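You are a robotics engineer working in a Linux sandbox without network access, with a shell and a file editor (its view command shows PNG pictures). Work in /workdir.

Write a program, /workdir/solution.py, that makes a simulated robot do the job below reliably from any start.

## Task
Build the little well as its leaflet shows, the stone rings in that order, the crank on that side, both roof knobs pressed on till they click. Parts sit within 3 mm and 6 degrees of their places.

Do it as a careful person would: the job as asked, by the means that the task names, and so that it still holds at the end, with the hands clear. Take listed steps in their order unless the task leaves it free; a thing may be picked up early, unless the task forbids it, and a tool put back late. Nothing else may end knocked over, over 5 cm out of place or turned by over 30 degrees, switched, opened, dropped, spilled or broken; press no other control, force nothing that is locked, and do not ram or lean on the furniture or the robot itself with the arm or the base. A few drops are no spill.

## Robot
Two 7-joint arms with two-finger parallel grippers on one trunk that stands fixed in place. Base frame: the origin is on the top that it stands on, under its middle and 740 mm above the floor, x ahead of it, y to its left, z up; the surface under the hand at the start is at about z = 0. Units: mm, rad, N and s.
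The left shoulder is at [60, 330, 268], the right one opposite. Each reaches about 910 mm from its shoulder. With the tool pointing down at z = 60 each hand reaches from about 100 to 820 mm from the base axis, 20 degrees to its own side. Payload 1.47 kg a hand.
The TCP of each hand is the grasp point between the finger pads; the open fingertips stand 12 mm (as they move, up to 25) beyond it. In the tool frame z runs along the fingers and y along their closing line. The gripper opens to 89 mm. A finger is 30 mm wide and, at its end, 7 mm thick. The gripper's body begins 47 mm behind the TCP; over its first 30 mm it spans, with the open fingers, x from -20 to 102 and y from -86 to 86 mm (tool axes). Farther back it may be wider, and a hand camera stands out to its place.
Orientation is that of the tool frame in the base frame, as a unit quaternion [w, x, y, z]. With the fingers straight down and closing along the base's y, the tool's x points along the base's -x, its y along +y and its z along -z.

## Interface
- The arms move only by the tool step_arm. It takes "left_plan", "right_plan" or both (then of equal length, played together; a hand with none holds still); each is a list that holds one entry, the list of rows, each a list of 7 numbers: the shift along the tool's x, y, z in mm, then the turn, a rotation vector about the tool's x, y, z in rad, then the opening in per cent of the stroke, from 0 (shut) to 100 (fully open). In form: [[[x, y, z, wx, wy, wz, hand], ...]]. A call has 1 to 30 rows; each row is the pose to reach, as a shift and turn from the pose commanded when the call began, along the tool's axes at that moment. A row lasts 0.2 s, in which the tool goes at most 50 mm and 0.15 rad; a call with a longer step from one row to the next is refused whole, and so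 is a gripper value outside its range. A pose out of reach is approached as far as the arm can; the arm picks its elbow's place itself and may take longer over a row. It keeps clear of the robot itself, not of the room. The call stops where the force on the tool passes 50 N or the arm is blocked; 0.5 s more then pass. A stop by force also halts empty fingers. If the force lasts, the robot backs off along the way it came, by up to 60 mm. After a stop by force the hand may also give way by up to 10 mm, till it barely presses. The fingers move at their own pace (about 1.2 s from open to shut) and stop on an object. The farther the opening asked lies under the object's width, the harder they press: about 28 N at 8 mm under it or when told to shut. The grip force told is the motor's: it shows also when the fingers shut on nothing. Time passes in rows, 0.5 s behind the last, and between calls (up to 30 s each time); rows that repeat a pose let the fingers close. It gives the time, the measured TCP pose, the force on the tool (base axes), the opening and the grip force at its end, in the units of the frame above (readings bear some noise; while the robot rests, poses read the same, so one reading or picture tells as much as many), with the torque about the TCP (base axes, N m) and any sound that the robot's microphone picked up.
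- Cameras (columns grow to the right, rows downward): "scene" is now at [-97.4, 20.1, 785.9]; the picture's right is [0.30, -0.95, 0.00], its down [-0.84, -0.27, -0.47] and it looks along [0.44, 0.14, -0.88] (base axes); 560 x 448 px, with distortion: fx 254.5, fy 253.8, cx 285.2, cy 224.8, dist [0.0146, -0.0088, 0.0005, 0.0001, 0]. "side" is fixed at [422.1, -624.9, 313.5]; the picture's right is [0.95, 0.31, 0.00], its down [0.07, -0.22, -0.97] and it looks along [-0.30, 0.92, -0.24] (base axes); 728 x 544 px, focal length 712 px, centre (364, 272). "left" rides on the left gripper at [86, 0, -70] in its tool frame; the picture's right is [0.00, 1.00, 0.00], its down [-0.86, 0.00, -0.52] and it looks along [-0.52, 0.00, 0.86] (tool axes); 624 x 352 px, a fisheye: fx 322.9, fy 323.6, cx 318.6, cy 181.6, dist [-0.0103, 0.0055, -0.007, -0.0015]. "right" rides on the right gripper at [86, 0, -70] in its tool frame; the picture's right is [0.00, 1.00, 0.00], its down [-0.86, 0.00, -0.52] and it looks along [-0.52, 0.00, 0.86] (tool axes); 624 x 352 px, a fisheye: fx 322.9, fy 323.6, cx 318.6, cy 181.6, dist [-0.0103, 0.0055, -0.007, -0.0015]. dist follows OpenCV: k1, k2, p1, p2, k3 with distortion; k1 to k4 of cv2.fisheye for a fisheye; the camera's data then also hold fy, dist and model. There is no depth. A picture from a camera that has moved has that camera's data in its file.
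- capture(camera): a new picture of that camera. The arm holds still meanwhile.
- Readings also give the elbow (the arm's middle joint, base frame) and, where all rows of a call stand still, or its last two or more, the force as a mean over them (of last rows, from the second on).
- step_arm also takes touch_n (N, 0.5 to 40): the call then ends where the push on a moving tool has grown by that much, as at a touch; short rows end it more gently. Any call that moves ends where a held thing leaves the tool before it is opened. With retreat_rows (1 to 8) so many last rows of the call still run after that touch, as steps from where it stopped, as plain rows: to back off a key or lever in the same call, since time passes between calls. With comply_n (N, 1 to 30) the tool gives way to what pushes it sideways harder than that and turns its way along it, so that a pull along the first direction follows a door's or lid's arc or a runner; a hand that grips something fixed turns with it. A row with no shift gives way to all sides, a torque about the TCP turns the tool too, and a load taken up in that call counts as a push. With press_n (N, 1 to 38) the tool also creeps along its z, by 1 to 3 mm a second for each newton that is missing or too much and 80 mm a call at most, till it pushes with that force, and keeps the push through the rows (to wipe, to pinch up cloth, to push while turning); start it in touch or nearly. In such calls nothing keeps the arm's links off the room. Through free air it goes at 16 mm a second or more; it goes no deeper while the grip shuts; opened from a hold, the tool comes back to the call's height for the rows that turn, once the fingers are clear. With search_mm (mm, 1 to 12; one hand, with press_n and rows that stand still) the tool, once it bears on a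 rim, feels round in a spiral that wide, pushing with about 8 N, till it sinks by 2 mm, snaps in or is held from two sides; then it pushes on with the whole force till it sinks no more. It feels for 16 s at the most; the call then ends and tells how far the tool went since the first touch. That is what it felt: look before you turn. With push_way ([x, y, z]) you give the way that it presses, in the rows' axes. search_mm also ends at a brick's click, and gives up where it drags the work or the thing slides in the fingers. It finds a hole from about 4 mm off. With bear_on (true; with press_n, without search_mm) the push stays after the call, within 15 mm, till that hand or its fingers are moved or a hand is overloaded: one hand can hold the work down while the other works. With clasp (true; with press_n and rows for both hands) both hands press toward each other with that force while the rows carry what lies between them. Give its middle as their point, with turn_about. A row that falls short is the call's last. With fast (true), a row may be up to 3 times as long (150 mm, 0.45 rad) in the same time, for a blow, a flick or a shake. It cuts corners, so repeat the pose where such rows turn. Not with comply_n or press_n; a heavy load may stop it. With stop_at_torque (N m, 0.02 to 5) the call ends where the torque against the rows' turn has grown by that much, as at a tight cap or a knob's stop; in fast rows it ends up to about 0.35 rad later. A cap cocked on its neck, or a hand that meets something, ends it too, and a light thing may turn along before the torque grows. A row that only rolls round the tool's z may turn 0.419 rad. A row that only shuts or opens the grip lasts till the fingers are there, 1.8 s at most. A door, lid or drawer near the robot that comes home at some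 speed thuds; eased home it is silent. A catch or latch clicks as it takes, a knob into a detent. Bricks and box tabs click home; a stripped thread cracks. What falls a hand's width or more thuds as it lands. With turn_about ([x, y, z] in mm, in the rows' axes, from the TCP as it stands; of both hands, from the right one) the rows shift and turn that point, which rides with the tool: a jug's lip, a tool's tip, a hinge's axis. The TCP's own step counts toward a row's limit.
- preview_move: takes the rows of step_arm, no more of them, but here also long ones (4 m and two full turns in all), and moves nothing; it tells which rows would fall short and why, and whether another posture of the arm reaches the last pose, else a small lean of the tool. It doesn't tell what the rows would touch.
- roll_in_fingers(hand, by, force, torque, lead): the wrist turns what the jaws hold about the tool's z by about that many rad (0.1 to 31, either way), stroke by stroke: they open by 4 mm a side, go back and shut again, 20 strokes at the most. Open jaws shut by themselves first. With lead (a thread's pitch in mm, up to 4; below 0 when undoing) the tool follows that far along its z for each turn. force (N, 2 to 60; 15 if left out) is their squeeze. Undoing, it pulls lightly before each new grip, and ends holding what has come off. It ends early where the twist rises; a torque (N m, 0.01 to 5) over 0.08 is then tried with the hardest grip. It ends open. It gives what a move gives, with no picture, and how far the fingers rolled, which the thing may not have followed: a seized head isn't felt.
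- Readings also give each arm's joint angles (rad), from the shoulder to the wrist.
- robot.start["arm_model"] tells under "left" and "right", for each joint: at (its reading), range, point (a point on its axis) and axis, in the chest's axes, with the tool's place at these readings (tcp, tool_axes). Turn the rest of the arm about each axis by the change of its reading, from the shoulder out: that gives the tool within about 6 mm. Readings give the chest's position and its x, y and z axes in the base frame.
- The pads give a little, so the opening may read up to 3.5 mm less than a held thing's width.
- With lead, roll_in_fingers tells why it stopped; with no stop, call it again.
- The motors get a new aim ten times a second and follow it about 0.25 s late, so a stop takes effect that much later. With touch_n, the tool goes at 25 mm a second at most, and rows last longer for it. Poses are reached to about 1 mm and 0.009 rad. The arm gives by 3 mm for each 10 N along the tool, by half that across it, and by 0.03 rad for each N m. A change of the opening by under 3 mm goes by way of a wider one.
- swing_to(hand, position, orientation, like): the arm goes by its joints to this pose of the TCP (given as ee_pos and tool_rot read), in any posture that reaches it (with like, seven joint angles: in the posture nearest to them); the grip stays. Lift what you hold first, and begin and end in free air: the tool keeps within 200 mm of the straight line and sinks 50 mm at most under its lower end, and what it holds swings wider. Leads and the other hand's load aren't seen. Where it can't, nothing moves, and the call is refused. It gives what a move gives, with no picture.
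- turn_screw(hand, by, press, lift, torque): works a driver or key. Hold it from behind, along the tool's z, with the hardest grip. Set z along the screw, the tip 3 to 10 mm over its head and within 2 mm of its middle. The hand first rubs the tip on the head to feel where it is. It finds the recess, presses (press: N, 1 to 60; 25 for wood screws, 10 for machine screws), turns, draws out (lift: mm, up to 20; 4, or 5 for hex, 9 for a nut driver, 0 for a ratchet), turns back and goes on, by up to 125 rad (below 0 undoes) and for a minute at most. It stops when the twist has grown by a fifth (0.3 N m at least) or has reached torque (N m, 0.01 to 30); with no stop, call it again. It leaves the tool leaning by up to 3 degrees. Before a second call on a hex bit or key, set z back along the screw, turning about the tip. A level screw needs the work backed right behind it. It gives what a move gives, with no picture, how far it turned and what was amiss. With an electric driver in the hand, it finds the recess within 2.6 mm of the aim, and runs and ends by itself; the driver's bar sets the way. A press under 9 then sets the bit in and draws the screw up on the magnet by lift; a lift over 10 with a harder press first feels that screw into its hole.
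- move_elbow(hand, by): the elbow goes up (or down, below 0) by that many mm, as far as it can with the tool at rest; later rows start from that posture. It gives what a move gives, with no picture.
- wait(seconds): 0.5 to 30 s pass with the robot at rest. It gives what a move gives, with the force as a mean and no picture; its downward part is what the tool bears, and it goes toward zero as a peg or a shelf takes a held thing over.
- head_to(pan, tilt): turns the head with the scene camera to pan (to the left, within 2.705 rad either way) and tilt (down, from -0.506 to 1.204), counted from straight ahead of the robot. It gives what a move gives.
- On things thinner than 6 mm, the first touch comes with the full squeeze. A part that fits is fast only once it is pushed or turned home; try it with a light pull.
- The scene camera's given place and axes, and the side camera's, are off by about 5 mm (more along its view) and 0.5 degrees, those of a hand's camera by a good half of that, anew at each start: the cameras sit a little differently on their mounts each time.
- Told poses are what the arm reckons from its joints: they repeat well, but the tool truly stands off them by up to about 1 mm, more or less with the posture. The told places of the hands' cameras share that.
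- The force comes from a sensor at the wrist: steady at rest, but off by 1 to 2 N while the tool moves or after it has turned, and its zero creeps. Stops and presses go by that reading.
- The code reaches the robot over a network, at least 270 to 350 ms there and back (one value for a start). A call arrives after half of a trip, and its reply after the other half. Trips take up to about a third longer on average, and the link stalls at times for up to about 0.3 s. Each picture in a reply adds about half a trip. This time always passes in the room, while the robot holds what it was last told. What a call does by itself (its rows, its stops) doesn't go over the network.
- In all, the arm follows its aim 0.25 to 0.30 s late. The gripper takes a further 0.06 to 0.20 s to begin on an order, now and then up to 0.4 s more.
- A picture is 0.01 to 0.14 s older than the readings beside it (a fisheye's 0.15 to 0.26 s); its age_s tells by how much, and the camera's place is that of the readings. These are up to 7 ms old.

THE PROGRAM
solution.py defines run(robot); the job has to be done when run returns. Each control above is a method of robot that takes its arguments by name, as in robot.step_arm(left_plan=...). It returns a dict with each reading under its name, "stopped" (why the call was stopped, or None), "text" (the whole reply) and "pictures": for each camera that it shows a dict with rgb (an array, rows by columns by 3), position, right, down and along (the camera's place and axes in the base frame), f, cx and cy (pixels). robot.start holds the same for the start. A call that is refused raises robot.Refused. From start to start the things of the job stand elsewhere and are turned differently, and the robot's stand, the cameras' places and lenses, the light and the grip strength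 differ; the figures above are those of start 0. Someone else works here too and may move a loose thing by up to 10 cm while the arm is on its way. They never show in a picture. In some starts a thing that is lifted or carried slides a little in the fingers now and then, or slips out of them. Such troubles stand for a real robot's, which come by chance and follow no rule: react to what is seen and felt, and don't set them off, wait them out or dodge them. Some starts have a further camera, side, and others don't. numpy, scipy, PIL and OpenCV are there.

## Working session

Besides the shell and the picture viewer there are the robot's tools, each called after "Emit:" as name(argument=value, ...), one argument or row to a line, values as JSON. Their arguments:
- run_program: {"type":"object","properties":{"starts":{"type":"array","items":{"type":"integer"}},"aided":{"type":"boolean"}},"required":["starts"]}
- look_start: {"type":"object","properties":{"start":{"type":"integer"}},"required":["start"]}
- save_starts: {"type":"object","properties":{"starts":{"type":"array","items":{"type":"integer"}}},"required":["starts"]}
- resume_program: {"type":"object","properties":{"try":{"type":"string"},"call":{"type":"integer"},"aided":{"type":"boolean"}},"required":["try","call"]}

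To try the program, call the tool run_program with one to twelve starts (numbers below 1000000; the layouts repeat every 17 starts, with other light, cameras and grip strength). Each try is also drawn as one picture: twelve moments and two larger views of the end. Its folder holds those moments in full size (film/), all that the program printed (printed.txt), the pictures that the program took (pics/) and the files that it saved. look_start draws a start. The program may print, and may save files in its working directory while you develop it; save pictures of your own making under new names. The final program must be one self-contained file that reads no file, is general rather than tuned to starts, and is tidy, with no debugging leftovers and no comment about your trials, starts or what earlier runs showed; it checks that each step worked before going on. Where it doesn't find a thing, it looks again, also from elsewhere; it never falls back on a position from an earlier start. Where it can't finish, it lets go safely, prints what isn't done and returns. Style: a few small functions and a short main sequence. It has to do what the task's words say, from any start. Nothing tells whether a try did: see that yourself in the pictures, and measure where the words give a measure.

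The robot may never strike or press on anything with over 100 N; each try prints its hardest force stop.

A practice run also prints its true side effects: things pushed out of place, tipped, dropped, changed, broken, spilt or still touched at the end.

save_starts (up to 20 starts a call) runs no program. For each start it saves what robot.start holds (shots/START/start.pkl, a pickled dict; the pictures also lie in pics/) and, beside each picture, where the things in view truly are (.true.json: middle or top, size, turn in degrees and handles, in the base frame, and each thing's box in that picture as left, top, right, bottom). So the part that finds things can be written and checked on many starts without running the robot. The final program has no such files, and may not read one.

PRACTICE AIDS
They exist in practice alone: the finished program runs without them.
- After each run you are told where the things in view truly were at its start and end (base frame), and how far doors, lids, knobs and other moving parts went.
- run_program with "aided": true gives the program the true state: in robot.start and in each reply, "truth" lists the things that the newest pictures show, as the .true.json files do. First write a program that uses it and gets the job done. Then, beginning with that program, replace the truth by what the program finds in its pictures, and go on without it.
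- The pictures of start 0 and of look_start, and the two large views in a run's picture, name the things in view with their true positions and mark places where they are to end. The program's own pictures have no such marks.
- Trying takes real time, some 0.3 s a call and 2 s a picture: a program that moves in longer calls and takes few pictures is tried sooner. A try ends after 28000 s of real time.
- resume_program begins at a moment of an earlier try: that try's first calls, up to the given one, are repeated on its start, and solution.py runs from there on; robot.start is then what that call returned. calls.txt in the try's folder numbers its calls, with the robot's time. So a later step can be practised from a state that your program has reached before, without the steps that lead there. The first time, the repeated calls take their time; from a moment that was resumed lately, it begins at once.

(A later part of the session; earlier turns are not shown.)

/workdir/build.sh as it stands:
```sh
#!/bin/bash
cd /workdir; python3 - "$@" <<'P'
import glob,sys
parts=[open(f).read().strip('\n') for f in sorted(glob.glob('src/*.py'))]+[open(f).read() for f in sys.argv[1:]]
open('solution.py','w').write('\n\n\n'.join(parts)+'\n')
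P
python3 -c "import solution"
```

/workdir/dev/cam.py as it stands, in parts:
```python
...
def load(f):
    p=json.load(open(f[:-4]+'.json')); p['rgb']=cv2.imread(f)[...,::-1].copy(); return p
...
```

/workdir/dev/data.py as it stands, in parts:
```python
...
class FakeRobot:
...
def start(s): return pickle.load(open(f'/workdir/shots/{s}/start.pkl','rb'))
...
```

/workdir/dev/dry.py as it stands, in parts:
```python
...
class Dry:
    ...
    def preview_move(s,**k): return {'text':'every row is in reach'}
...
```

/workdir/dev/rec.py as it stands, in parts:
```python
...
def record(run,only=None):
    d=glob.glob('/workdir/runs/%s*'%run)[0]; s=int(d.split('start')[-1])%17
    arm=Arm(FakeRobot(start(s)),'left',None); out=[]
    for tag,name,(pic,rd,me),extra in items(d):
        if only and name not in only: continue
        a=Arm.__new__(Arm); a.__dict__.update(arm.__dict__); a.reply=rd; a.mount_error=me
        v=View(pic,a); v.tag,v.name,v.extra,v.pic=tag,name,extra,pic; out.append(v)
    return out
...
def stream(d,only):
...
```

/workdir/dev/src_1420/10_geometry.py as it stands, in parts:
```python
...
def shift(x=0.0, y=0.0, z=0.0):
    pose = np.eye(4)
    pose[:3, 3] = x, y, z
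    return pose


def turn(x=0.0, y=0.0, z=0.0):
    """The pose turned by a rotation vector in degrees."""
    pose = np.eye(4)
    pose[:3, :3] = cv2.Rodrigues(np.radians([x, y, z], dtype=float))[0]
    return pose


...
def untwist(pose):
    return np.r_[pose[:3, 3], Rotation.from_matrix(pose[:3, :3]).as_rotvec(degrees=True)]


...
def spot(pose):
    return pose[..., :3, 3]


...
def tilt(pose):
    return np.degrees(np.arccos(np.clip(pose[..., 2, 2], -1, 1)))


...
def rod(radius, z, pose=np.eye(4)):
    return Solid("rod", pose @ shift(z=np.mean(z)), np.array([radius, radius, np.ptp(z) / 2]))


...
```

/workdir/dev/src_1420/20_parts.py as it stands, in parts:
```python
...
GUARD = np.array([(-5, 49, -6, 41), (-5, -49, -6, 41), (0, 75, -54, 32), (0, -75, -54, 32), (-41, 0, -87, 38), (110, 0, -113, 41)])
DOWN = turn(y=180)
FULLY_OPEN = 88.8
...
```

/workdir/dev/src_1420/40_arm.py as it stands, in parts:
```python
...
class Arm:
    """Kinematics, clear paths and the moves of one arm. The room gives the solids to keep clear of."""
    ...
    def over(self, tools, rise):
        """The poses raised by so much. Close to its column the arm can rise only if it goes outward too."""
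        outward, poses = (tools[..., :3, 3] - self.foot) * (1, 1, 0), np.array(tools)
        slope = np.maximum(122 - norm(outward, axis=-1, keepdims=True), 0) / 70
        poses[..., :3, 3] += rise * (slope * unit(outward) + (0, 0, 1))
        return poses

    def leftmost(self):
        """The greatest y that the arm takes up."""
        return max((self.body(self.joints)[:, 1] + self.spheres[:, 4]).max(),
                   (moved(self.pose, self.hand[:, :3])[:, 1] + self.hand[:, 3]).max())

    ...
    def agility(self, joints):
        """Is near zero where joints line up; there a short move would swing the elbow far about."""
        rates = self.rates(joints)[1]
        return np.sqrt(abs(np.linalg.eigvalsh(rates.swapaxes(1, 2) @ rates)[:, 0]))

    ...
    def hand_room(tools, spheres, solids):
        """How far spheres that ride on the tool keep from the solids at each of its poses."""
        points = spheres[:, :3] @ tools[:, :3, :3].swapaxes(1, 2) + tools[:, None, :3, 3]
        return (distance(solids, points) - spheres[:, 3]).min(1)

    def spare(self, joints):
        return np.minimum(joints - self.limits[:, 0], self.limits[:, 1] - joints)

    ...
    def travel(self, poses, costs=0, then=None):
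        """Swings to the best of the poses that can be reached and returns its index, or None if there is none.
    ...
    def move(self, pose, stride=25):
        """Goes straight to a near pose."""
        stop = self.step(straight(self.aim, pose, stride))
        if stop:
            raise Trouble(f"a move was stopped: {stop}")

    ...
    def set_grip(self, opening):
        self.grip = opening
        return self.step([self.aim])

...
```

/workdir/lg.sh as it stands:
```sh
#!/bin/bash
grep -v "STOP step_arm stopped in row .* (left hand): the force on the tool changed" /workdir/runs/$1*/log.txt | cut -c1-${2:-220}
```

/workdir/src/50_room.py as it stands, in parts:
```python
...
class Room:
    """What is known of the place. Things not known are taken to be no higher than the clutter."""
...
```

```bash
cd /workdir && ./lg.sh 036_start169 150 | sed -n '/STEP 8/,$p' | grep -v "^examined\|^above\|^hunch\|truth \(grey\|cream\|red\|gas\)\|^offer\|truth-mine\|^base" | head -150
```

```text
== STEP 8 beam clock 469.40 cpu 95.74 call 237
hold beam cost 3.98 ready True lean 0.00 [ 0.   -0.   26.99]
look beam 0.69 [0.02 0.42 0.31] other 0.69 [451.77 158.38   0.     0.     0.    88.14]
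between 0.69 of 0.77 1.00 [-0.07 -0.07 -0.01] hold [-0.   -0.   91.87]
shut 15.80 spin 0.00
hold firm 0.68 [ 0.53 -1.33 -0.24] slid 0.71 [ 0.29  0.93 -0.7 ] 
hold firm 0.57 [-0.22  0.3  -0.3 ] slid 0.54 [ 0.06 -0.51 -0.15] 
  post 0.65 0.80 [52.87 12.66]
  post 0.52 1.56 [-51.79  12.79]
insert [0. 0.] short -0.46 of 45 foot [ 1.04 -1.06]
  post 0.69 0.42 [51.73 20.01]
  post 0.53 1.14 [-52.48  20.29]
check 0.61 1.36 [-0.12 -1.17 -0.01 -1.85  0.29  0.03]
== STEP 9 roof clock 518.40 cpu 101.23 call 267
hold roof cost 2.71 ready True lean 0.00 [ 0.   -0.   53.47]
look roof 0.49 [0.19 0.03 0.05] other 0.48 [394.69 353.35   0.     0.     0.    93.05]
between 0.51 of 0.54 0.82 [-0.51  0.19 -0.04] hold [-0.   -0.   86.95]
shut 14.00 spin -0.00
hold firm 0.60 [-0.06 -1.65 -0.1 ] slid 0.38 [-1.31  9.36  0.2 ] 
hold firm 0.61 [ 0.09  0.62 -0.04] slid 0.61 [ 0.1  -0.17 -0.01] 
  post 0.67 0.50 [51.46 20.  ]
  post 0.56 0.62 [-52.18  20.67]
insert [0. 0.] short 0.43 of 35 foot [-0.   -0.84]
  post 0.31 0.12 [49.44 21.67]
  post 0.47 0.12 [-52.6   20.08]
check 0.53 1.67 [-0.06 -0.63  0.35 -0.16  0.37  0.4 ]
== STEP 10 knob clock 569.10 cpu 108.18 call 298
hold knob cost 6.53 ready True lean 8.00 [-0.57 -0.99 29.83]
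look knob 0.52 [-0.32  0.22  0.  ] other 0.52 [318.11 -12.87   0.     0.     0.     0.  ]
between 0.62 of 0.63 1.00 [0.31 0.42 0.  ] hold [  8.38  -4.84 119.77]
shut 14.80 spin 0.00
hold firm 0.53 [-0.38  0.23 -0.46] slid 0.56 [-0.42  0.08 -2.81] 
hold firm 0.47 [ 0.45  0.02 -0.44] slid 0.51 [-0.07  0.7  -2.72] 
  roof 0.53 1.76 [  -0.17   20.29  127.01    0.     -0.69 -179.66]
  TEXT heard: snap
insert [0. 0.] short 0.37 of 7 foot [ 0.87 -0.4 ]
  roof 0.54 1.68 [  -0.22   20.64  127.17    0.     -0.78 -179.74]
check 0.56 1.62 [-0.19  1.13  0.3   0.19  0.24  0.  ]
== STEP 11 knob clock 627.30 cpu 121.00 call 329
hold knob cost 35.37 ready True lean 32.00 [ 1.95 -0.   32.13]
look knob 0.48 [0.22 0.35 0.  ] other 0.48 [322.49 178.52   0.     0.     0.     0.  ]
between 0.43 of 0.56 1.00 [-1.85  0.07 -0.  ] hold [ -49.61    0.   -173.03]
shut 14.40 spin 0.00
hold firm 0.48 [ 1.44 -0.07 -0.52] slid 0.54 [ 3.02 -2.49 -4.35] 
hold firm 0.53 [-0.06  0.18 -0.67] slid 0.50 [ 0.3  -0.76  4.83] 
  roof 0.32 1.63 [  0.41  16.92 128.06   0.01  -2.52 179.15]
insert [0. 0.] short 0.16 of 7 foot [ 0.74 -0.37]
  TEXT heard: thud
  roof 0.16 1.59 [  0.9   17.98 127.48   0.01   0.99 179.22]
check 0.15 1.92 [-1.92  1.03  3.83 -0.41 -0.46  0.  ]
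TROUBLE the knob doesn't sit right 683.50 [256.   97.4 226. ]
find knob [False] 0 0.00 None
find knob [True] 1 0.14 [222.38 311.48  31.72 -57.55 109.23  36.43]
find knob [True] 2 0.37 [470.08  21.12   6.7  -83.76  53.18  89.82]
    truth roof knob [249. 202. 173.] -127.00 3
    truth roof knob [467.  30.   7.] -132.00 86
hold knob cost 92.68 ready False lean 36.00 [-21.15   0.    21.19]
look knob 0.30 [ 0.04 -0.22  0.01] other 0.40 [465.57  31.19   0.     0.     0.     0.  ]
between 0.43 of 0.46 1.00 [ 0.03 -0.18  0.05] hold [  49.79   31.55 -106.77]
shut 14.40 spin -0.00
hold firm 0.46 [-0.2   1.34 -0.33] slid 0.50 [-1.46  1.   -4.46] 
set down knob [311.43 -87.26   1.97] tilt 22.00 21.26
find knob [False] 0 0.00 None
find knob [True] 1 0.52 [307.42 -88.02   0.     0.     0.   180.  ]
    truth roof knob [249. 202. 173.] -127.00 3
    truth roof knob [308. -88.   9.] 143.00 0
hold knob cost 4.43 ready True lean 8.00 [-0.   -1.14 29.83]
look knob 0.44 [0.09 0.11 0.  ] other 0.44 [307.33 -88.12   0.     0.     0.     0.  ]
between 0.54 of 0.64 1.00 [ 0.07 -0.06  0.01] hold [ -6.28  -6.28 -89.84]
shut 14.40 spin -0.00
hold firm 0.51 [ 0.17 -0.23 -0.35] slid 0.55 [ 0.21  0.09 -2.83] 
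hold firm 0.49 [ 0.02  0.1  -0.31] slid 0.51 [ 0.42 -0.39 -2.85] 
  roof 0.36 1.69 [  0.56  19.19 127.26   0.03   3.62 179.75]
insert [0. 0.] short 6.86 of 7 foot [-0.32 -0.55]
hold firm 0.53 [-0.1  -0.06  0.2 ] slid 0.53 [-0.04 -0.12  1.65] 
insert [0. 0.] short 5.99 of 7 foot [ 0.94 -0.  ]
hold firm 0.48 [ 0.33 -0.13  0.31] slid 0.46 [-0.8   0.98 10.7 ] 
insert [0.9 0. ] short 6.04 of 7 foot [-0.5   0.06]
hold firm 0.47 [-0.31 -0.03  0.3 ] slid 0.47 [-0.19 -0.34  4.27] 
insert [-0.9  0. ] short 5.72 of 7 foot [-0.46  0.03]
hold firm 0.36 [0.15 0.31 0.28] slid 0.46 [ 0.08 -0.2   8.22] 
insert [0.  0.9] short 5.34 of 7 foot [0.18 0.09]
hold firm 0.31 [-0.2   0.21  0.07] slid 0.47 [ 2.19 -2.87 -2.1 ] SLID
insert [ 0.  -0.9] short 6.51 of 7 foot [0.44 0.55]
hold firm 0.50 [-0.07 -0.86  0.28] slid 0.48 [-0.64  0.62  2.66] 
insert [1.8 0. ] short 0.19 of 7 foot [0.53 0.29]
  TEXT heard: thud
  roof 0.32 1.64 [  0.79  17.75 127.6    0.05   3.46 179.09]
check 0.07 1.80 [-0.03 -6.27  2.1   0.56 -0.2  -0.  ]
TROUBLE the knob doesn't sit right 922.80 [257.3  98.2 220.2]
find knob [False] 0 0.00 None
find knob [True] 1 0.14 [ 245.68  335.54   30.86   72.67   42.36 -101.27]
find knob [True] 2 0.31 [438.87  92.49   6.7   -4.71  85.91   5.05]
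    truth roof knob [249. 202. 173.] -127.00 3
    truth roof knob [449.  93.   7.] 89.00 85
hold knob cost 129.13 ready False lean 86.00 [-19.24   0.    11.75]
look knob 0.42 [ 0.01  0.07 -0.16] other 0.45 [447.28  93.06   0.     0.     0.     0.  ]
between 0.47 of 0.49 1.00 [0.03 0.05 0.03] hold [ 0.   -0.   -4.05]
shut 14.40 spin -0.00
hold firm 0.48 [-0.06 -0.08 -0.24] slid 0.49 [-0.73  0.7  -0.98] 
set down knob [225.78 -89.98   7.76] tilt 90.00 91.71
find knob [False] 0 0.00 None
find knob [True] 1 0.36 [225.16 -90.2    6.7    0.46  86.    -0.49]
    truth roof knob [249. 202. 173.] -127.00 3
    truth roof knob [235. -90.   7.] 85.00 85
hold knob cost 78.88 ready False lean 28.00 [-19.38   0.    23.66]
look knob 0.32 [ 0.04 -0.13  0.09] other 0.39 [236.04 -90.22   0.     0.     0.     0.  ]
between 0.50 of 0.46 1.00 [ 0.02  0.24 -0.01] hold [ 0.33 58.   -0.6 ]
shut 14.40 spin -0.00
hold firm 0.56 [-0.33 -0.49 -0.4 ] slid 0.61 [-1.3   0.72 -3.97] 
set down knob [315.87 -91.87   1.14] tilt 14.00 17.20
find knob [False] 0 0.00 None
find knob [True] 1 0.54 [314.13 -92.93   0.     0.     0.     0.  ]
    truth roof knob [249. 202. 173.] -127.00 3
    truth roof knob [315. -93.   9.] 165.00 0
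hold knob cost 4.46 ready True lean 8.00 [ 0.    1.14 29.83]
look knob 0.53 [ 0.28 -0.4   0.  ] other 0.53 [314.42 -93.33   0.     0.     0.     0.  ]
between 0.55 of 0.70 1.00 [-0.18  0.22 -0.  ] hold [ -6.28  -6.28 -89.84]
shut 14.40 spin 0.00
hold firm 0.43 [-0.86  0.7   0.01] slid 0.43 [-0.22 -0.84 -0.4 ] 
hold firm 0.51 [0.2  0.66 0.22] slid 0.53 [-1.03  1.48  2.  ] 
  roof 0.26 1.62 [  1.17  17.56 128.14   0.03   4.13 179.63]
insert [0. 0.] short 7.55 of 7 foot [ 0.32 -0.59]
hold firm 0.42 [-0.2  -0.09  0.17] slid 0.43 [ 0.35 -0.79  1.58] 
insert [0. 0.] short 7.41 of 7 foot [ 0.09 -0.16]
hold firm 0.45 [-0.13 -0.47  0.28] slid 0.48 [ 1.18 -1.53 -0.03] 
insert [0.9 0. ] short 7.56 of 7 foot [ 0.47 -1.23]
hold firm 0.47 [0.35 0.06 0.22] slid 0.49 [ 1.3  -1.04 -0.09] 
insert [-0.9  0. ] short 7.33 of 7 foot [ 0.13 -0.1 ]
hold firm 0.47 [ 0.11 -0.45  0.07] slid 0.47 [ 0.66 -0.66  0.12] 
insert [0.  0.9] short 7.42 of 7 foot [ 0.43 -0.11]
hold firm 0.46 [-0.26  0.24 -0.03] slid 0.48 [ 0.65 -1.1  -1.17] 
insert [ 0.  -0.9] short 7.59 of 7 foot [-0.53 -0.31]
hold firm 0.45 [0.37 0.21 0.01] slid 0.47 [ 1.06 -0.82 -0.68] 
insert [1.8 0. ] short 7.54 of 7 foot [-0.08  0.19]
hold firm 0.47 [-0.07  0.35  0.13] slid 0.47 [ 0.16 -0.31  0.93] 
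insert [-1.8  0. ] short 7.58 of 7 foot [ 0.35 -0.21]
hold firm 0.47 [ 0.27 -0.35  0.12] slid 0.49 [ 0.89 -0.63 -0.8 ] 
insert [0.9 0.9] short 7.53 of 7 foot [0.07 0.39]
hold firm 0.44 [-0.55  0.45  0.15] slid 0.45 [ 0.33 -1.06 -0.13] 
insert [-0.9 -0.9] short 7.67 of 7 foot [-0.28 -0.1 ]
hold firm 0.42 [ 0.47 -0.25 -0.2 ] slid 0.46 [ 1.67 -1.39 -2.4 ] 
insert [ 0.9 -0.9] short 2.99 of 7 foot [ 0.79 -1.24]
hold firm 0.46 [-0.16 -0.2   0.03] slid 0.48 [ 0.56 -0.79 -1.23] 
insert [-0.9  0.9] short 7.44 of 7 foot [ 0.04 -0.25]
hold firm 0.45 [-0.32  0.25  0.12] slid 0.46 [ 0.58 -1.04 -0.72] 
TROUBLE the knob didn't go in 1248.80 [255.5  98.4 214.2]
hold firm 0.45 [0.18 0.22 0.14] slid 0.46 [ 0.86 -0.78 -0.28] 
set down knob [314.71 -89.7   -0.5 ] tilt 0.00 13.57
hold knob cost 4.56 ready True lean 8.00 [-0.3   1.1  29.83]
```

```bash
cd /workdir/dev && cat rec.py && cat > a1.py <<'E'
from rec import *
import sys
for run in ('036_start168','036_start165'):
    for tag,name,raw,more in stream(glob.glob('../runs/'+run)[0],['record.pks']):
        r=raw[1]; p=np.array(r['left_ee_pos'])
        if p[0]<200 and p[1]>290 and tag in('hover','between','gripped','measure'): print(run,tag,name,p,np.array(r['left_joint angles']),r['clock'],r['left_gripper_width'], r['left_elbow'])
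E
python3 a1.py 2>&1 | tail -30
```

```text
import sys; sys.path.insert(0,'/workdir/dev')
from data import *
def items(d):
    if os.path.exists(d+'/record.pkl'): return pickle.load(open(d+'/record.pkl','rb'))
    f=open(d+'/record.pks','rb'); out=[]
    while f.peek(1): out.append(pickle.load(f))
    return out
def record(run,only=None):
    d=glob.glob('/workdir/runs/%s*'%run)[0]; s=int(d.split('start')[-1])%17
    arm=Arm(FakeRobot(start(s)),'left',None); out=[]
    for tag,name,(pic,rd,me),extra in items(d):
        if only and name not in only: continue
        a=Arm.__new__(Arm); a.__dict__.update(arm.__dict__); a.reply=rd; a.mount_error=me
        v=View(pic,a); v.tag,v.name,v.extra,v.pic=tag,name,extra,pic; out.append(v)
    return out
def zoom(v,centre,half=(80,60),sc=4,solids=(),screens=(),cols=((0,0,255),(0,255,0),(255,0,0))):
    im=bright(v.pic['rgb'][...,::-1].copy()) if hasattr(v,'pic') else bgr(v)
    im=cv2.resize(im,None,fx=sc,fy=sc,interpolation=cv2.INTER_CUBIC)
    for S_,c in zip(solids,cols): draw(im,v,S_,c,sc,screens)
    u,w=(v.project(np.array(centre,float))*sc).astype(int); hx,hy=half[0]*sc,half[1]*sc
    im=cv2.copyMakeBorder(im,hy*3,hy*3,hx*3,hx*3,cv2.BORDER_CONSTANT)
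    return im[w+2*hy:w+4*hy,u+2*hx:u+4*hx][::-1,::-1].copy()
def tile(ims,cols=3,f='/workdir/dev/m.png'):
    h=max(i.shape[0] for i in ims); w=max(i.shape[1] for i in ims); rows=(len(ims)+cols-1)//cols
    out=np.zeros((rows*h,cols*w,3),np.uint8)
    for k,i in enumerate(ims): out[k//cols*h:k//cols*h+i.shape[0],k%cols*w:k%cols*w+i.shape[1]]=i
    cv2.imwrite(f,out)
def every(run):
    d=glob.glob('/workdir/runs/%s*'%run)[0]; s=int(d.split('start')[-1])%17
    room=Room(); arm=Arm(FakeRobot(start(s)),'left',room); out=[]; f=open(d+'/all.pks','rb')
    while f.peek(1):
        pic,rd,me=pickle.load(f)
        a=Arm.__new__(Arm); a.__dict__.update(arm.__dict__); a.reply=rd; a.mount_error=me
        v=View(pic,a); v.pic=pic; v.truth=rd.get('truth'); out.append(v)
    return out
def state(run,k):
    d=glob.glob('/workdir/runs/%s*'%run)[0]; s=pickle.load(open(d+'/state%d.pkl'%k,'rb'))
    room=Room(); arm=Arm(FakeRobot(s['start']),'left',room)
    arm.mount_error, arm.aim, arm.grip = s['mount'], s['aim'], s['grip']
    room.wall, room.wall_strength, room.clutter, room.idle_arm = s['wall'], 9, s['clutter'], [Solid(*x) for x in s['idle']]
    room.base.pose, room.leaflet.pose, room.block.pose = s['poses']
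    room.parts = [Thing(n, p) for n, p, *_ in s['parts']]
    room.base.riders, room.block.riders = ([t for t, x in zip(room.parts, s['parts']) if x[k]] for k in (2, 3))
    return arm,room,[(n, Place(*p)) for n, p in s['steps']]
class Lazy:
    """views of a run, made on demand"""
    def __init__(s,run):
        d=glob.glob('/workdir/runs/%s*'%run)[0]; n=int(d.split('start')[-1])%17
        s.arm=Arm(FakeRobot(start(n)),'left',Room()); s.f=open(d+'/all.pks','rb'); s.at=[]; s.rd=[]
        while s.f.peek(1):
            s.at.append(s.f.tell()); s.rd.append(pickle.load(s.f)[1])
    def __len__(s): return len(s.at)
    def __getitem__(s,k):
        s.f.seek(s.at[k]); pic,rd,me=pickle.load(s.f)
        a=Arm.__new__(Arm); a.__dict__.update(s.arm.__dict__); a.reply=rd; a.mount_error=me
        v=View(pic,a); v.pic=pic; v.truth=rd.get('truth'); return v
def stream(d,only):
    s=int(d.split('start')[-1])%17; arm=Arm(FakeRobot(start(s)),'left',None); arm.robot=None; f=open(d+'/record.pks','rb')
    while f.peek(1):
        try: tag,name,(pic,rd,me),extra=pickle.load(f)
        except Exception: return
        if name in only:
            a=Arm.__new__(Arm); a.__dict__.update(arm.__dict__); a.reply=rd; a.mount_error=me
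            v=View(pic,a); v.tag,v.name,v.extra,v.pic,v.truth=tag,name,extra,pic,rd.get('truth') or []; yield v
```

```bash
cd /workdir; ls runs/036_start168 | head -30
```

```text
all.pks
calls.txt
exam.pks
film
film.png
log.txt
pics
printed.txt
record.pks
solution.py
state0.pkl
state1.pkl
state10.pkl
state11.pkl
state2.pkl
state3.pkl
state4.pkl
state5.pkl
state6.pkl
state7.pkl
state8.pkl
state9.pkl
```

```bash
cd /workdir/dev && export OMP_NUM_THREADS=1 OPENBLAS_NUM_THREADS=1 && cat > a1.py <<'E'
from rec import *
import sys
for d in sorted(glob.glob('../runs/0[23][2-7]_start*')):
    if not os.path.exists(d+'/record.pks'): continue
    f=open(d+'/record.pks','rb')
    s=int(d.split('start')[-1])%17; arm=Arm(FakeRobot(start(s)),'left',Room())
    while f.peek(1):
        try: tag,name,(pic,r,me),extra=pickle.load(f)
        except Exception: break
        p=np.array(r['left_ee_pos'])
        if norm(p[:2]-(60,330))<125 and tag in('gripped',):
            arm.reply=r; T=arm.pose; j=arm.joints
            g=[Arm.hand_room(T[None],GUARD[k:k+1],[rod(52,(0,300),shift(*arm.foot))])[0] for k in range(6)]
            print(d[8:],name,p,'r %.0f'%norm(p[:2]-(60,330)),'lean %.0f'%(180-tilt(T)),j,'w',r['left_gripper_width'],'guard',np.array(g).round(0),'spare %.2f'%arm.spare(j).min(),arm.spare(j).argmin(),'agil %.2f'%arm.agility(j[None])[0])
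E
timeout 500 python3 a1.py 2>&1 | tail -40
```

```text
022_start35 cream ring [ 82.3 437.2  28.7] r 109 lean 32 [-1.13 -0.28 -0.24  3.02 -0.1   0.96  0.05] w 53.6 guard [ 23.  28.  70.  76.  30. 169.] spare 0.14 3 agil 0.34
022_start38 post [179.6 340.2 126.3] r 120 lean 32 [ 0.07 -0.63  0.03  2.9  -0.08  1.43 -0.15] w 12.2 guard [ 19.  51.  61. 100.  41. 176.] spare 0.26 3 agil 0.41
022_start48 cream ring [139.1 249.   28.5] r 113 lean 32 [ 0.76 -0.26  0.03  3.    0.02  0.95 -0.01] w 53.9 guard [ 30.  29.  77.  76.  35. 173.] spare 0.16 3 agil 0.37
023_start52 cream ring [ 82.5 434.8  28.9] r 107 lean 32 [-1.12 -0.29 -0.25  3.02 -0.1   0.96  0.06] w 53.6 guard [ 22.  26.  68.  73.  28. 167.] spare 0.14 3 agil 0.34
023_start53 cream ring [170.3 302.4  28.3] r 114 lean 24 [ 0.24 -0.45  0.02  3.12  0.    0.89 -0.01] w 52.8 guard [ 28.  30.  70.  72.  22. 167.] spare 0.04 3 agil 0.29
023_start53 cream ring [170.5 302.7  28.8] r 114 lean 24 [ 0.24 -0.45  0.01  3.12  0.    0.89 -0.01] w 52.0 guard [ 28.  30.  70.  72.  22. 167.] spare 0.04 3 agil 0.29
023_start64 grey ring [164.9 366.4  29.1] r 111 lean 32 [-0.3  -0.27  0.    3.01 -0.02  0.95 -0.01] w 53.5 guard [ 24.  31.  71.  78.  32. 171.] spare 0.15 3 agil 0.36
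023_start65 cream ring [139.2 253.2  29.1] r 110 lean 32 [ 0.57 -0.28  0.24  3.01  0.08  0.96 -0.07] w 54.0 guard [ 26.  27.  73.  75.  32. 170.] spare 0.15 3 agil 0.34
025_start69 cream ring [ 82.7 434.8  28.2] r 107 lean 32 [-1.12 -0.28 -0.25  3.02 -0.1   0.96  0.05] w 53.5 guard [ 22.  26.  69.  74.  29. 167.] spare 0.14 3 agil 0.34
025_start70 cream ring [170.4 302.1  28.2] r 114 lean 24 [ 0.09 -0.45  0.22  3.12  0.12  0.89 -0.09] w 52.8 guard [ 29.  30.  71.  72.  22. 167.] spare 0.04 3 agil 0.29
025_start73 cream ring [164.1 347.5  28.8] r 106 lean 32 [-0.19 -0.29 -0.03  3.03  0.02  0.96  0.03] w 53.1 guard [ 27.  18.  74.  65.  27. 166.] spare 0.13 3 agil 0.35
025_start80 grey ring [162.1 335.9  28.4] r 102 lean 32 [-0.03 -0.3   0.01  3.04 -0.02  0.96 -0.02] w 53.7 guard [ 17.  22.  64.  70.  24. 162.] spare 0.12 3 agil 0.34
026_start86 cream ring [ 81.9 435.2  28.6] r 107 lean 32 [-1.52 -0.29  0.22  3.02  0.06  0.96 -0.07] w 53.6 guard [ 22.  26.  68.  74.  28. 167.] spare 0.13 3 agil 0.34
026_start87 cream ring [172.4 302.5  28.6] r 116 lean 24 [ 0.24 -0.44  0.01  3.11  0.    0.89 -0.01] w 52.7 guard [ 30.  32.  72.  74.  24. 169.] spare 0.05 3 agil 0.30
026_start89 post [177.3 340.6 125.9] r 118 lean 24 [ 0.05 -0.85  0.02  2.99 -0.07  1.41 -0.18] w 12.0 guard [ 16.  48.  53.  92.  26. 167.] spare 0.17 3 agil 0.35
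026_start90 cream ring [163.  347.3  28.5] r 104 lean 32 [-0.19 -0.29 -0.03  3.04  0.02  0.96  0.03] w 53.1 guard [ 26.  17.  74.  64.  26. 164.] spare 0.12 3 agil 0.35
026_start97 grey ring [161.5 337.3  28.8] r 102 lean 32 [-0.04 -0.3   0.01  3.04 -0.02  0.96 -0.02] w 53.5 guard [ 16.  22.  63.  70.  23. 162.] spare 0.12 3 agil 0.34
026_start98 grey ring [167.7 366.9  29.1] r 114 lean 32 [-0.3  -0.26  0.    3.   -0.02  0.95 -0.02] w 53.5 guard [ 27.  33.  73.  81.  35. 174.] spare 0.16 3 agil 0.37
026_start98 grey ring [178.1 362.3  28.6] r 122 lean 32 [-0.26 -0.22 -0.01  2.97 -0.    0.95  0.  ] w 53.2 guard [ 38.  38.  85.  85.  44. 183.] spare 0.19 3 agil 0.39
027_start137 cream ring [ 79.9 433.7  28.8] r 106 lean 32 [-1.31 -0.29 -0.04  3.03 -0.04  0.96 -0.01] w 53.1 guard [ 19.  25.  66.  73.  27. 166.] spare 0.13 3 agil 0.35
027_start138 cream ring [171.8 300.6  28.8] r 116 lean 24 [ 0.33 -0.45  0.04  3.12 -0.06  0.89 -0.11] w 54.0 guard [ 18.  42.  57.  86.  24. 167.] spare 0.04 3 agil 0.29
027_start140 post [176.3 340.5 125.9] r 117 lean 24 [ 0.05 -0.85  0.03  2.99 -0.07  1.42 -0.18] w 12.2 guard [ 15.  47.  52.  91.  25. 166.] spare 0.17 3 agil 0.35
027_start141 cream ring [164.2 347.8  29.2] r 106 lean 32 [-0.19 -0.29 -0.02  3.03  0.02  0.96  0.03] w 53.2 guard [ 27.  18.  75.  65.  27. 166.] spare 0.13 3 agil 0.35
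027_start148 grey ring [135.2 426.1  27.5] r 122 lean 52 [-2.32 -0.49  1.94  2.74  0.24  1.16  2.63] w 52.8 guard [ 68.  15. 120.  56. 115.  47.] spare 0.29 6 agil 0.22
027_start149 grey ring [166.9 367.9  28.8] r 113 lean 32 [-0.3  -0.25  0.    3.   -0.03  0.95 -0.02] w 53.5 guard [ 26.  33.  73.  81.  35. 174.] spare 0.16 3 agil 0.37
027_start150 cream ring [138.3 250.8  28.3] r 111 lean 32 [ 0.76 -0.27  0.04  3.01  0.01  0.95 -0.01] w 54.0 guard [ 28.  27.  75.  74.  32. 171.] spare 0.15 3 agil 0.36
036_start154 cream ring [ 81.1 432.8  29.2] r 105 lean 32 [-1.3  -0.3  -0.04  3.04 -0.04  0.96  0.  ] w 53.4 guard [ 19.  25.  66.  72.  26. 165.] spare 0.12 3 agil 0.35
036_start155 cream ring [170.9 300.8  28.3] r 115 lean 24 [ 0.18 -0.46  0.24  3.12  0.07  0.89 -0.2 ] w 54.1 guard [ 17.  41.  56.  85.  23. 166.] spare 0.04 3 agil 0.28
036_start158 cream ring [165.4 347.3  29. ] r 107 lean 32 [-0.19 -0.29 -0.02  3.03  0.02  0.96  0.04] w 53.3 guard [ 28.  19.  76.  65.  28. 167.] spare 0.13 3 agil 0.35
036_start165 grey ring [159.8 334.8  28.6] r 100 lean 32 [-0.02 -0.31 -0.    3.05 -0.02  0.96 -0.01] w 53.6 guard [ 15.  19.  63.  67.  22. 160.] spare 0.11 3 agil 0.34
036_start166 grey ring [168.5 369.9  28.5] r 116 lean 32 [-0.31 -0.24 -0.01  2.99 -0.03  0.95 -0.03] w 53.6 guard [ 28.  36.  74.  83.  37. 176.] spare 0.17 3 agil 0.38
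036_start167 cream ring [139.5 250.5  28.9] r 112 lean 32 [ 0.76 -0.26  0.03  3.01  0.01  0.95 -0.01] w 53.9 guard [ 29.  29.  76.  76.  34. 173.] spare 0.15 3 agil 0.37
036_start168 knob [166.3 319.9  31.8] r 107 lean 32 [ 0.05 -0.3   0.    3.03  0.03  0.97  0.02] w 14.5 guard [ 28.  19.  76.  66.  28. 167.] spare 0.13 3 agil 0.35
```

```bash
cd /workdir && cat > dev/probe_col.py <<'E'
def log(*a): pass
def DEV(*a): pass
def run(robot):
    np.set_printoptions(precision=2, suppress=True, linewidth=250)
    out = open('log.txt', 'w')
    room = Room(); arm = Arm(robot, 'left', room); room.wall = 13 + arm.leftmost(); room.clutter = 40
    R = DOWN @ turn(-49.61, 0, -173.03)
    print(R, file=out)
    arm.travel([shift(200, 320, 110) @ R])
    def rows(poses):
        sixes = [untwist(inv(arm.aim) @ pose) for pose in poses]
        return [[*six[:3].tolist(), *np.radians(six[3:]).tolist(), 100 * min(arm.grip / FULLY_OPEN, 1)] for six in sixes]
    for w in (14.5, 29, 68):
        arm.set_grip(w)
        for y in (320, 347):
            for r in (100, 104, 108, 112, 116):
                x = 60 + np.sqrt(r * r - (y - 330) ** 2)
                t = robot.preview_move(left_plan=[rows([shift(x, y, z) @ R for z in range(88, 28, -3)])])['text']
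                print('w', w, 'y', y, 'r', r, t.replace('\n', ' | ')[:420], file=out, flush=True)
    for w in (29, 14.5):
        arm.set_grip(w)
        tool = shift(165.8, 319.9, 32.1) @ R
        for pose, stride in ((arm.over(tool, 70), 25), (tool, 5), (arm.over(tool, 66), 15), (shift(200, 320, 110) @ R, 15)):
            try: arm.move(pose, stride)
            except Trouble as e: print('TROUBLE', e, file=out)
            print('move', spot(pose), spot(arm.pose), arm.joints, arm.reply['text'].replace('\n', ' | ')[:500], file=out, flush=True)
E
./build.sh dev/probe_col.py
```

```text
(no output)
```

Emit:
run_program(
  starts=[1],
  aided=true,
)

```text
start 1: the program ran to its end; ended at 35 s after 44 calls; force stops 0; side effects: none; picture: runs/037_start1/film.png
truly, at the start (base frame, mm): grey stone ring middle [269.0, 329.0, 6.0], turned 140.0 degrees; cream stone ring middle [81.0, 432.0, 6.0], turned -8.0 degrees; grey stone ring middle [398.0, 460.0, 6.0], turned -7.0 degrees; red stone ring middle [126.0, 646.0, 6.0], turned -107.0 degrees; well post middle [271.0, 723.0, 84.0], turned 176.0 degrees; well post middle [331.0, 719.0, 84.0], turned 176.0 degrees; windlass middle [429.0, 578.0, 6.0], turned -62.0 degrees; tie beam middle [257.0, 842.0, 5.0], turned 13.0 degrees; well roof middle [419.0, 812.0, 18.0], turned 8.0 degrees; toy pail middle [384.0, 322.0, 17.0], turned -105.0 degrees; roof knob middle [431.0, 704.0, 9.0], turned 125.0 degrees; roof knob middle [500.0, 475.0, 9.0], turned 139.0 degrees; gas ring middle [346.0, -40.0, 42.0], turned -90.0 degrees; burner crown middle [456.0, 125.0, 11.0], turned -20.0 degrees; pan support middle [301.0, 175.0, 25.0], turned 92.0 degrees; gas ring leaflet middle [630.0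, -40.0, 133.0], turned -90.0 degrees
truly, at the end (base frame, mm): grey stone ring middle [269.0, 329.0, 6.0], turned 140.0 degrees; cream stone ring middle [81.0, 432.0, 6.0], turned -8.0 degrees; grey stone ring middle [398.0, 460.0, 6.0], turned -7.0 degrees; red stone ring middle [126.0, 646.0, 6.0], turned -107.0 degrees; well post middle [271.0, 723.0, 84.0], turned 176.0 degrees; well post middle [331.0, 719.0, 84.0], turned 176.0 degrees; windlass middle [429.0, 578.0, 6.0], turned -62.0 degrees; tie beam middle [257.0, 842.0, 5.0], turned 13.0 degrees; well roof middle [419.0, 812.0, 18.0], turned 8.0 degrees; toy pail middle [384.0, 322.0, 17.0], turned -105.0 degrees; roof knob middle [431.0, 704.0, 9.0], turned 125.0 degrees; roof knob middle [500.0, 475.0, 9.0], turned 139.0 degrees; pan support middle [301.0, 175.0, 25.0], turned 92.0 degrees; gas ring middle [346.0, -40.0, 42.0], turned -90.0 degrees; burner crown middle [456.0, 125.0, 11.0], turned -20.0 degrees; burner cap middle [456.0, 215.0, 7.0], turned 90.0 degrees
```

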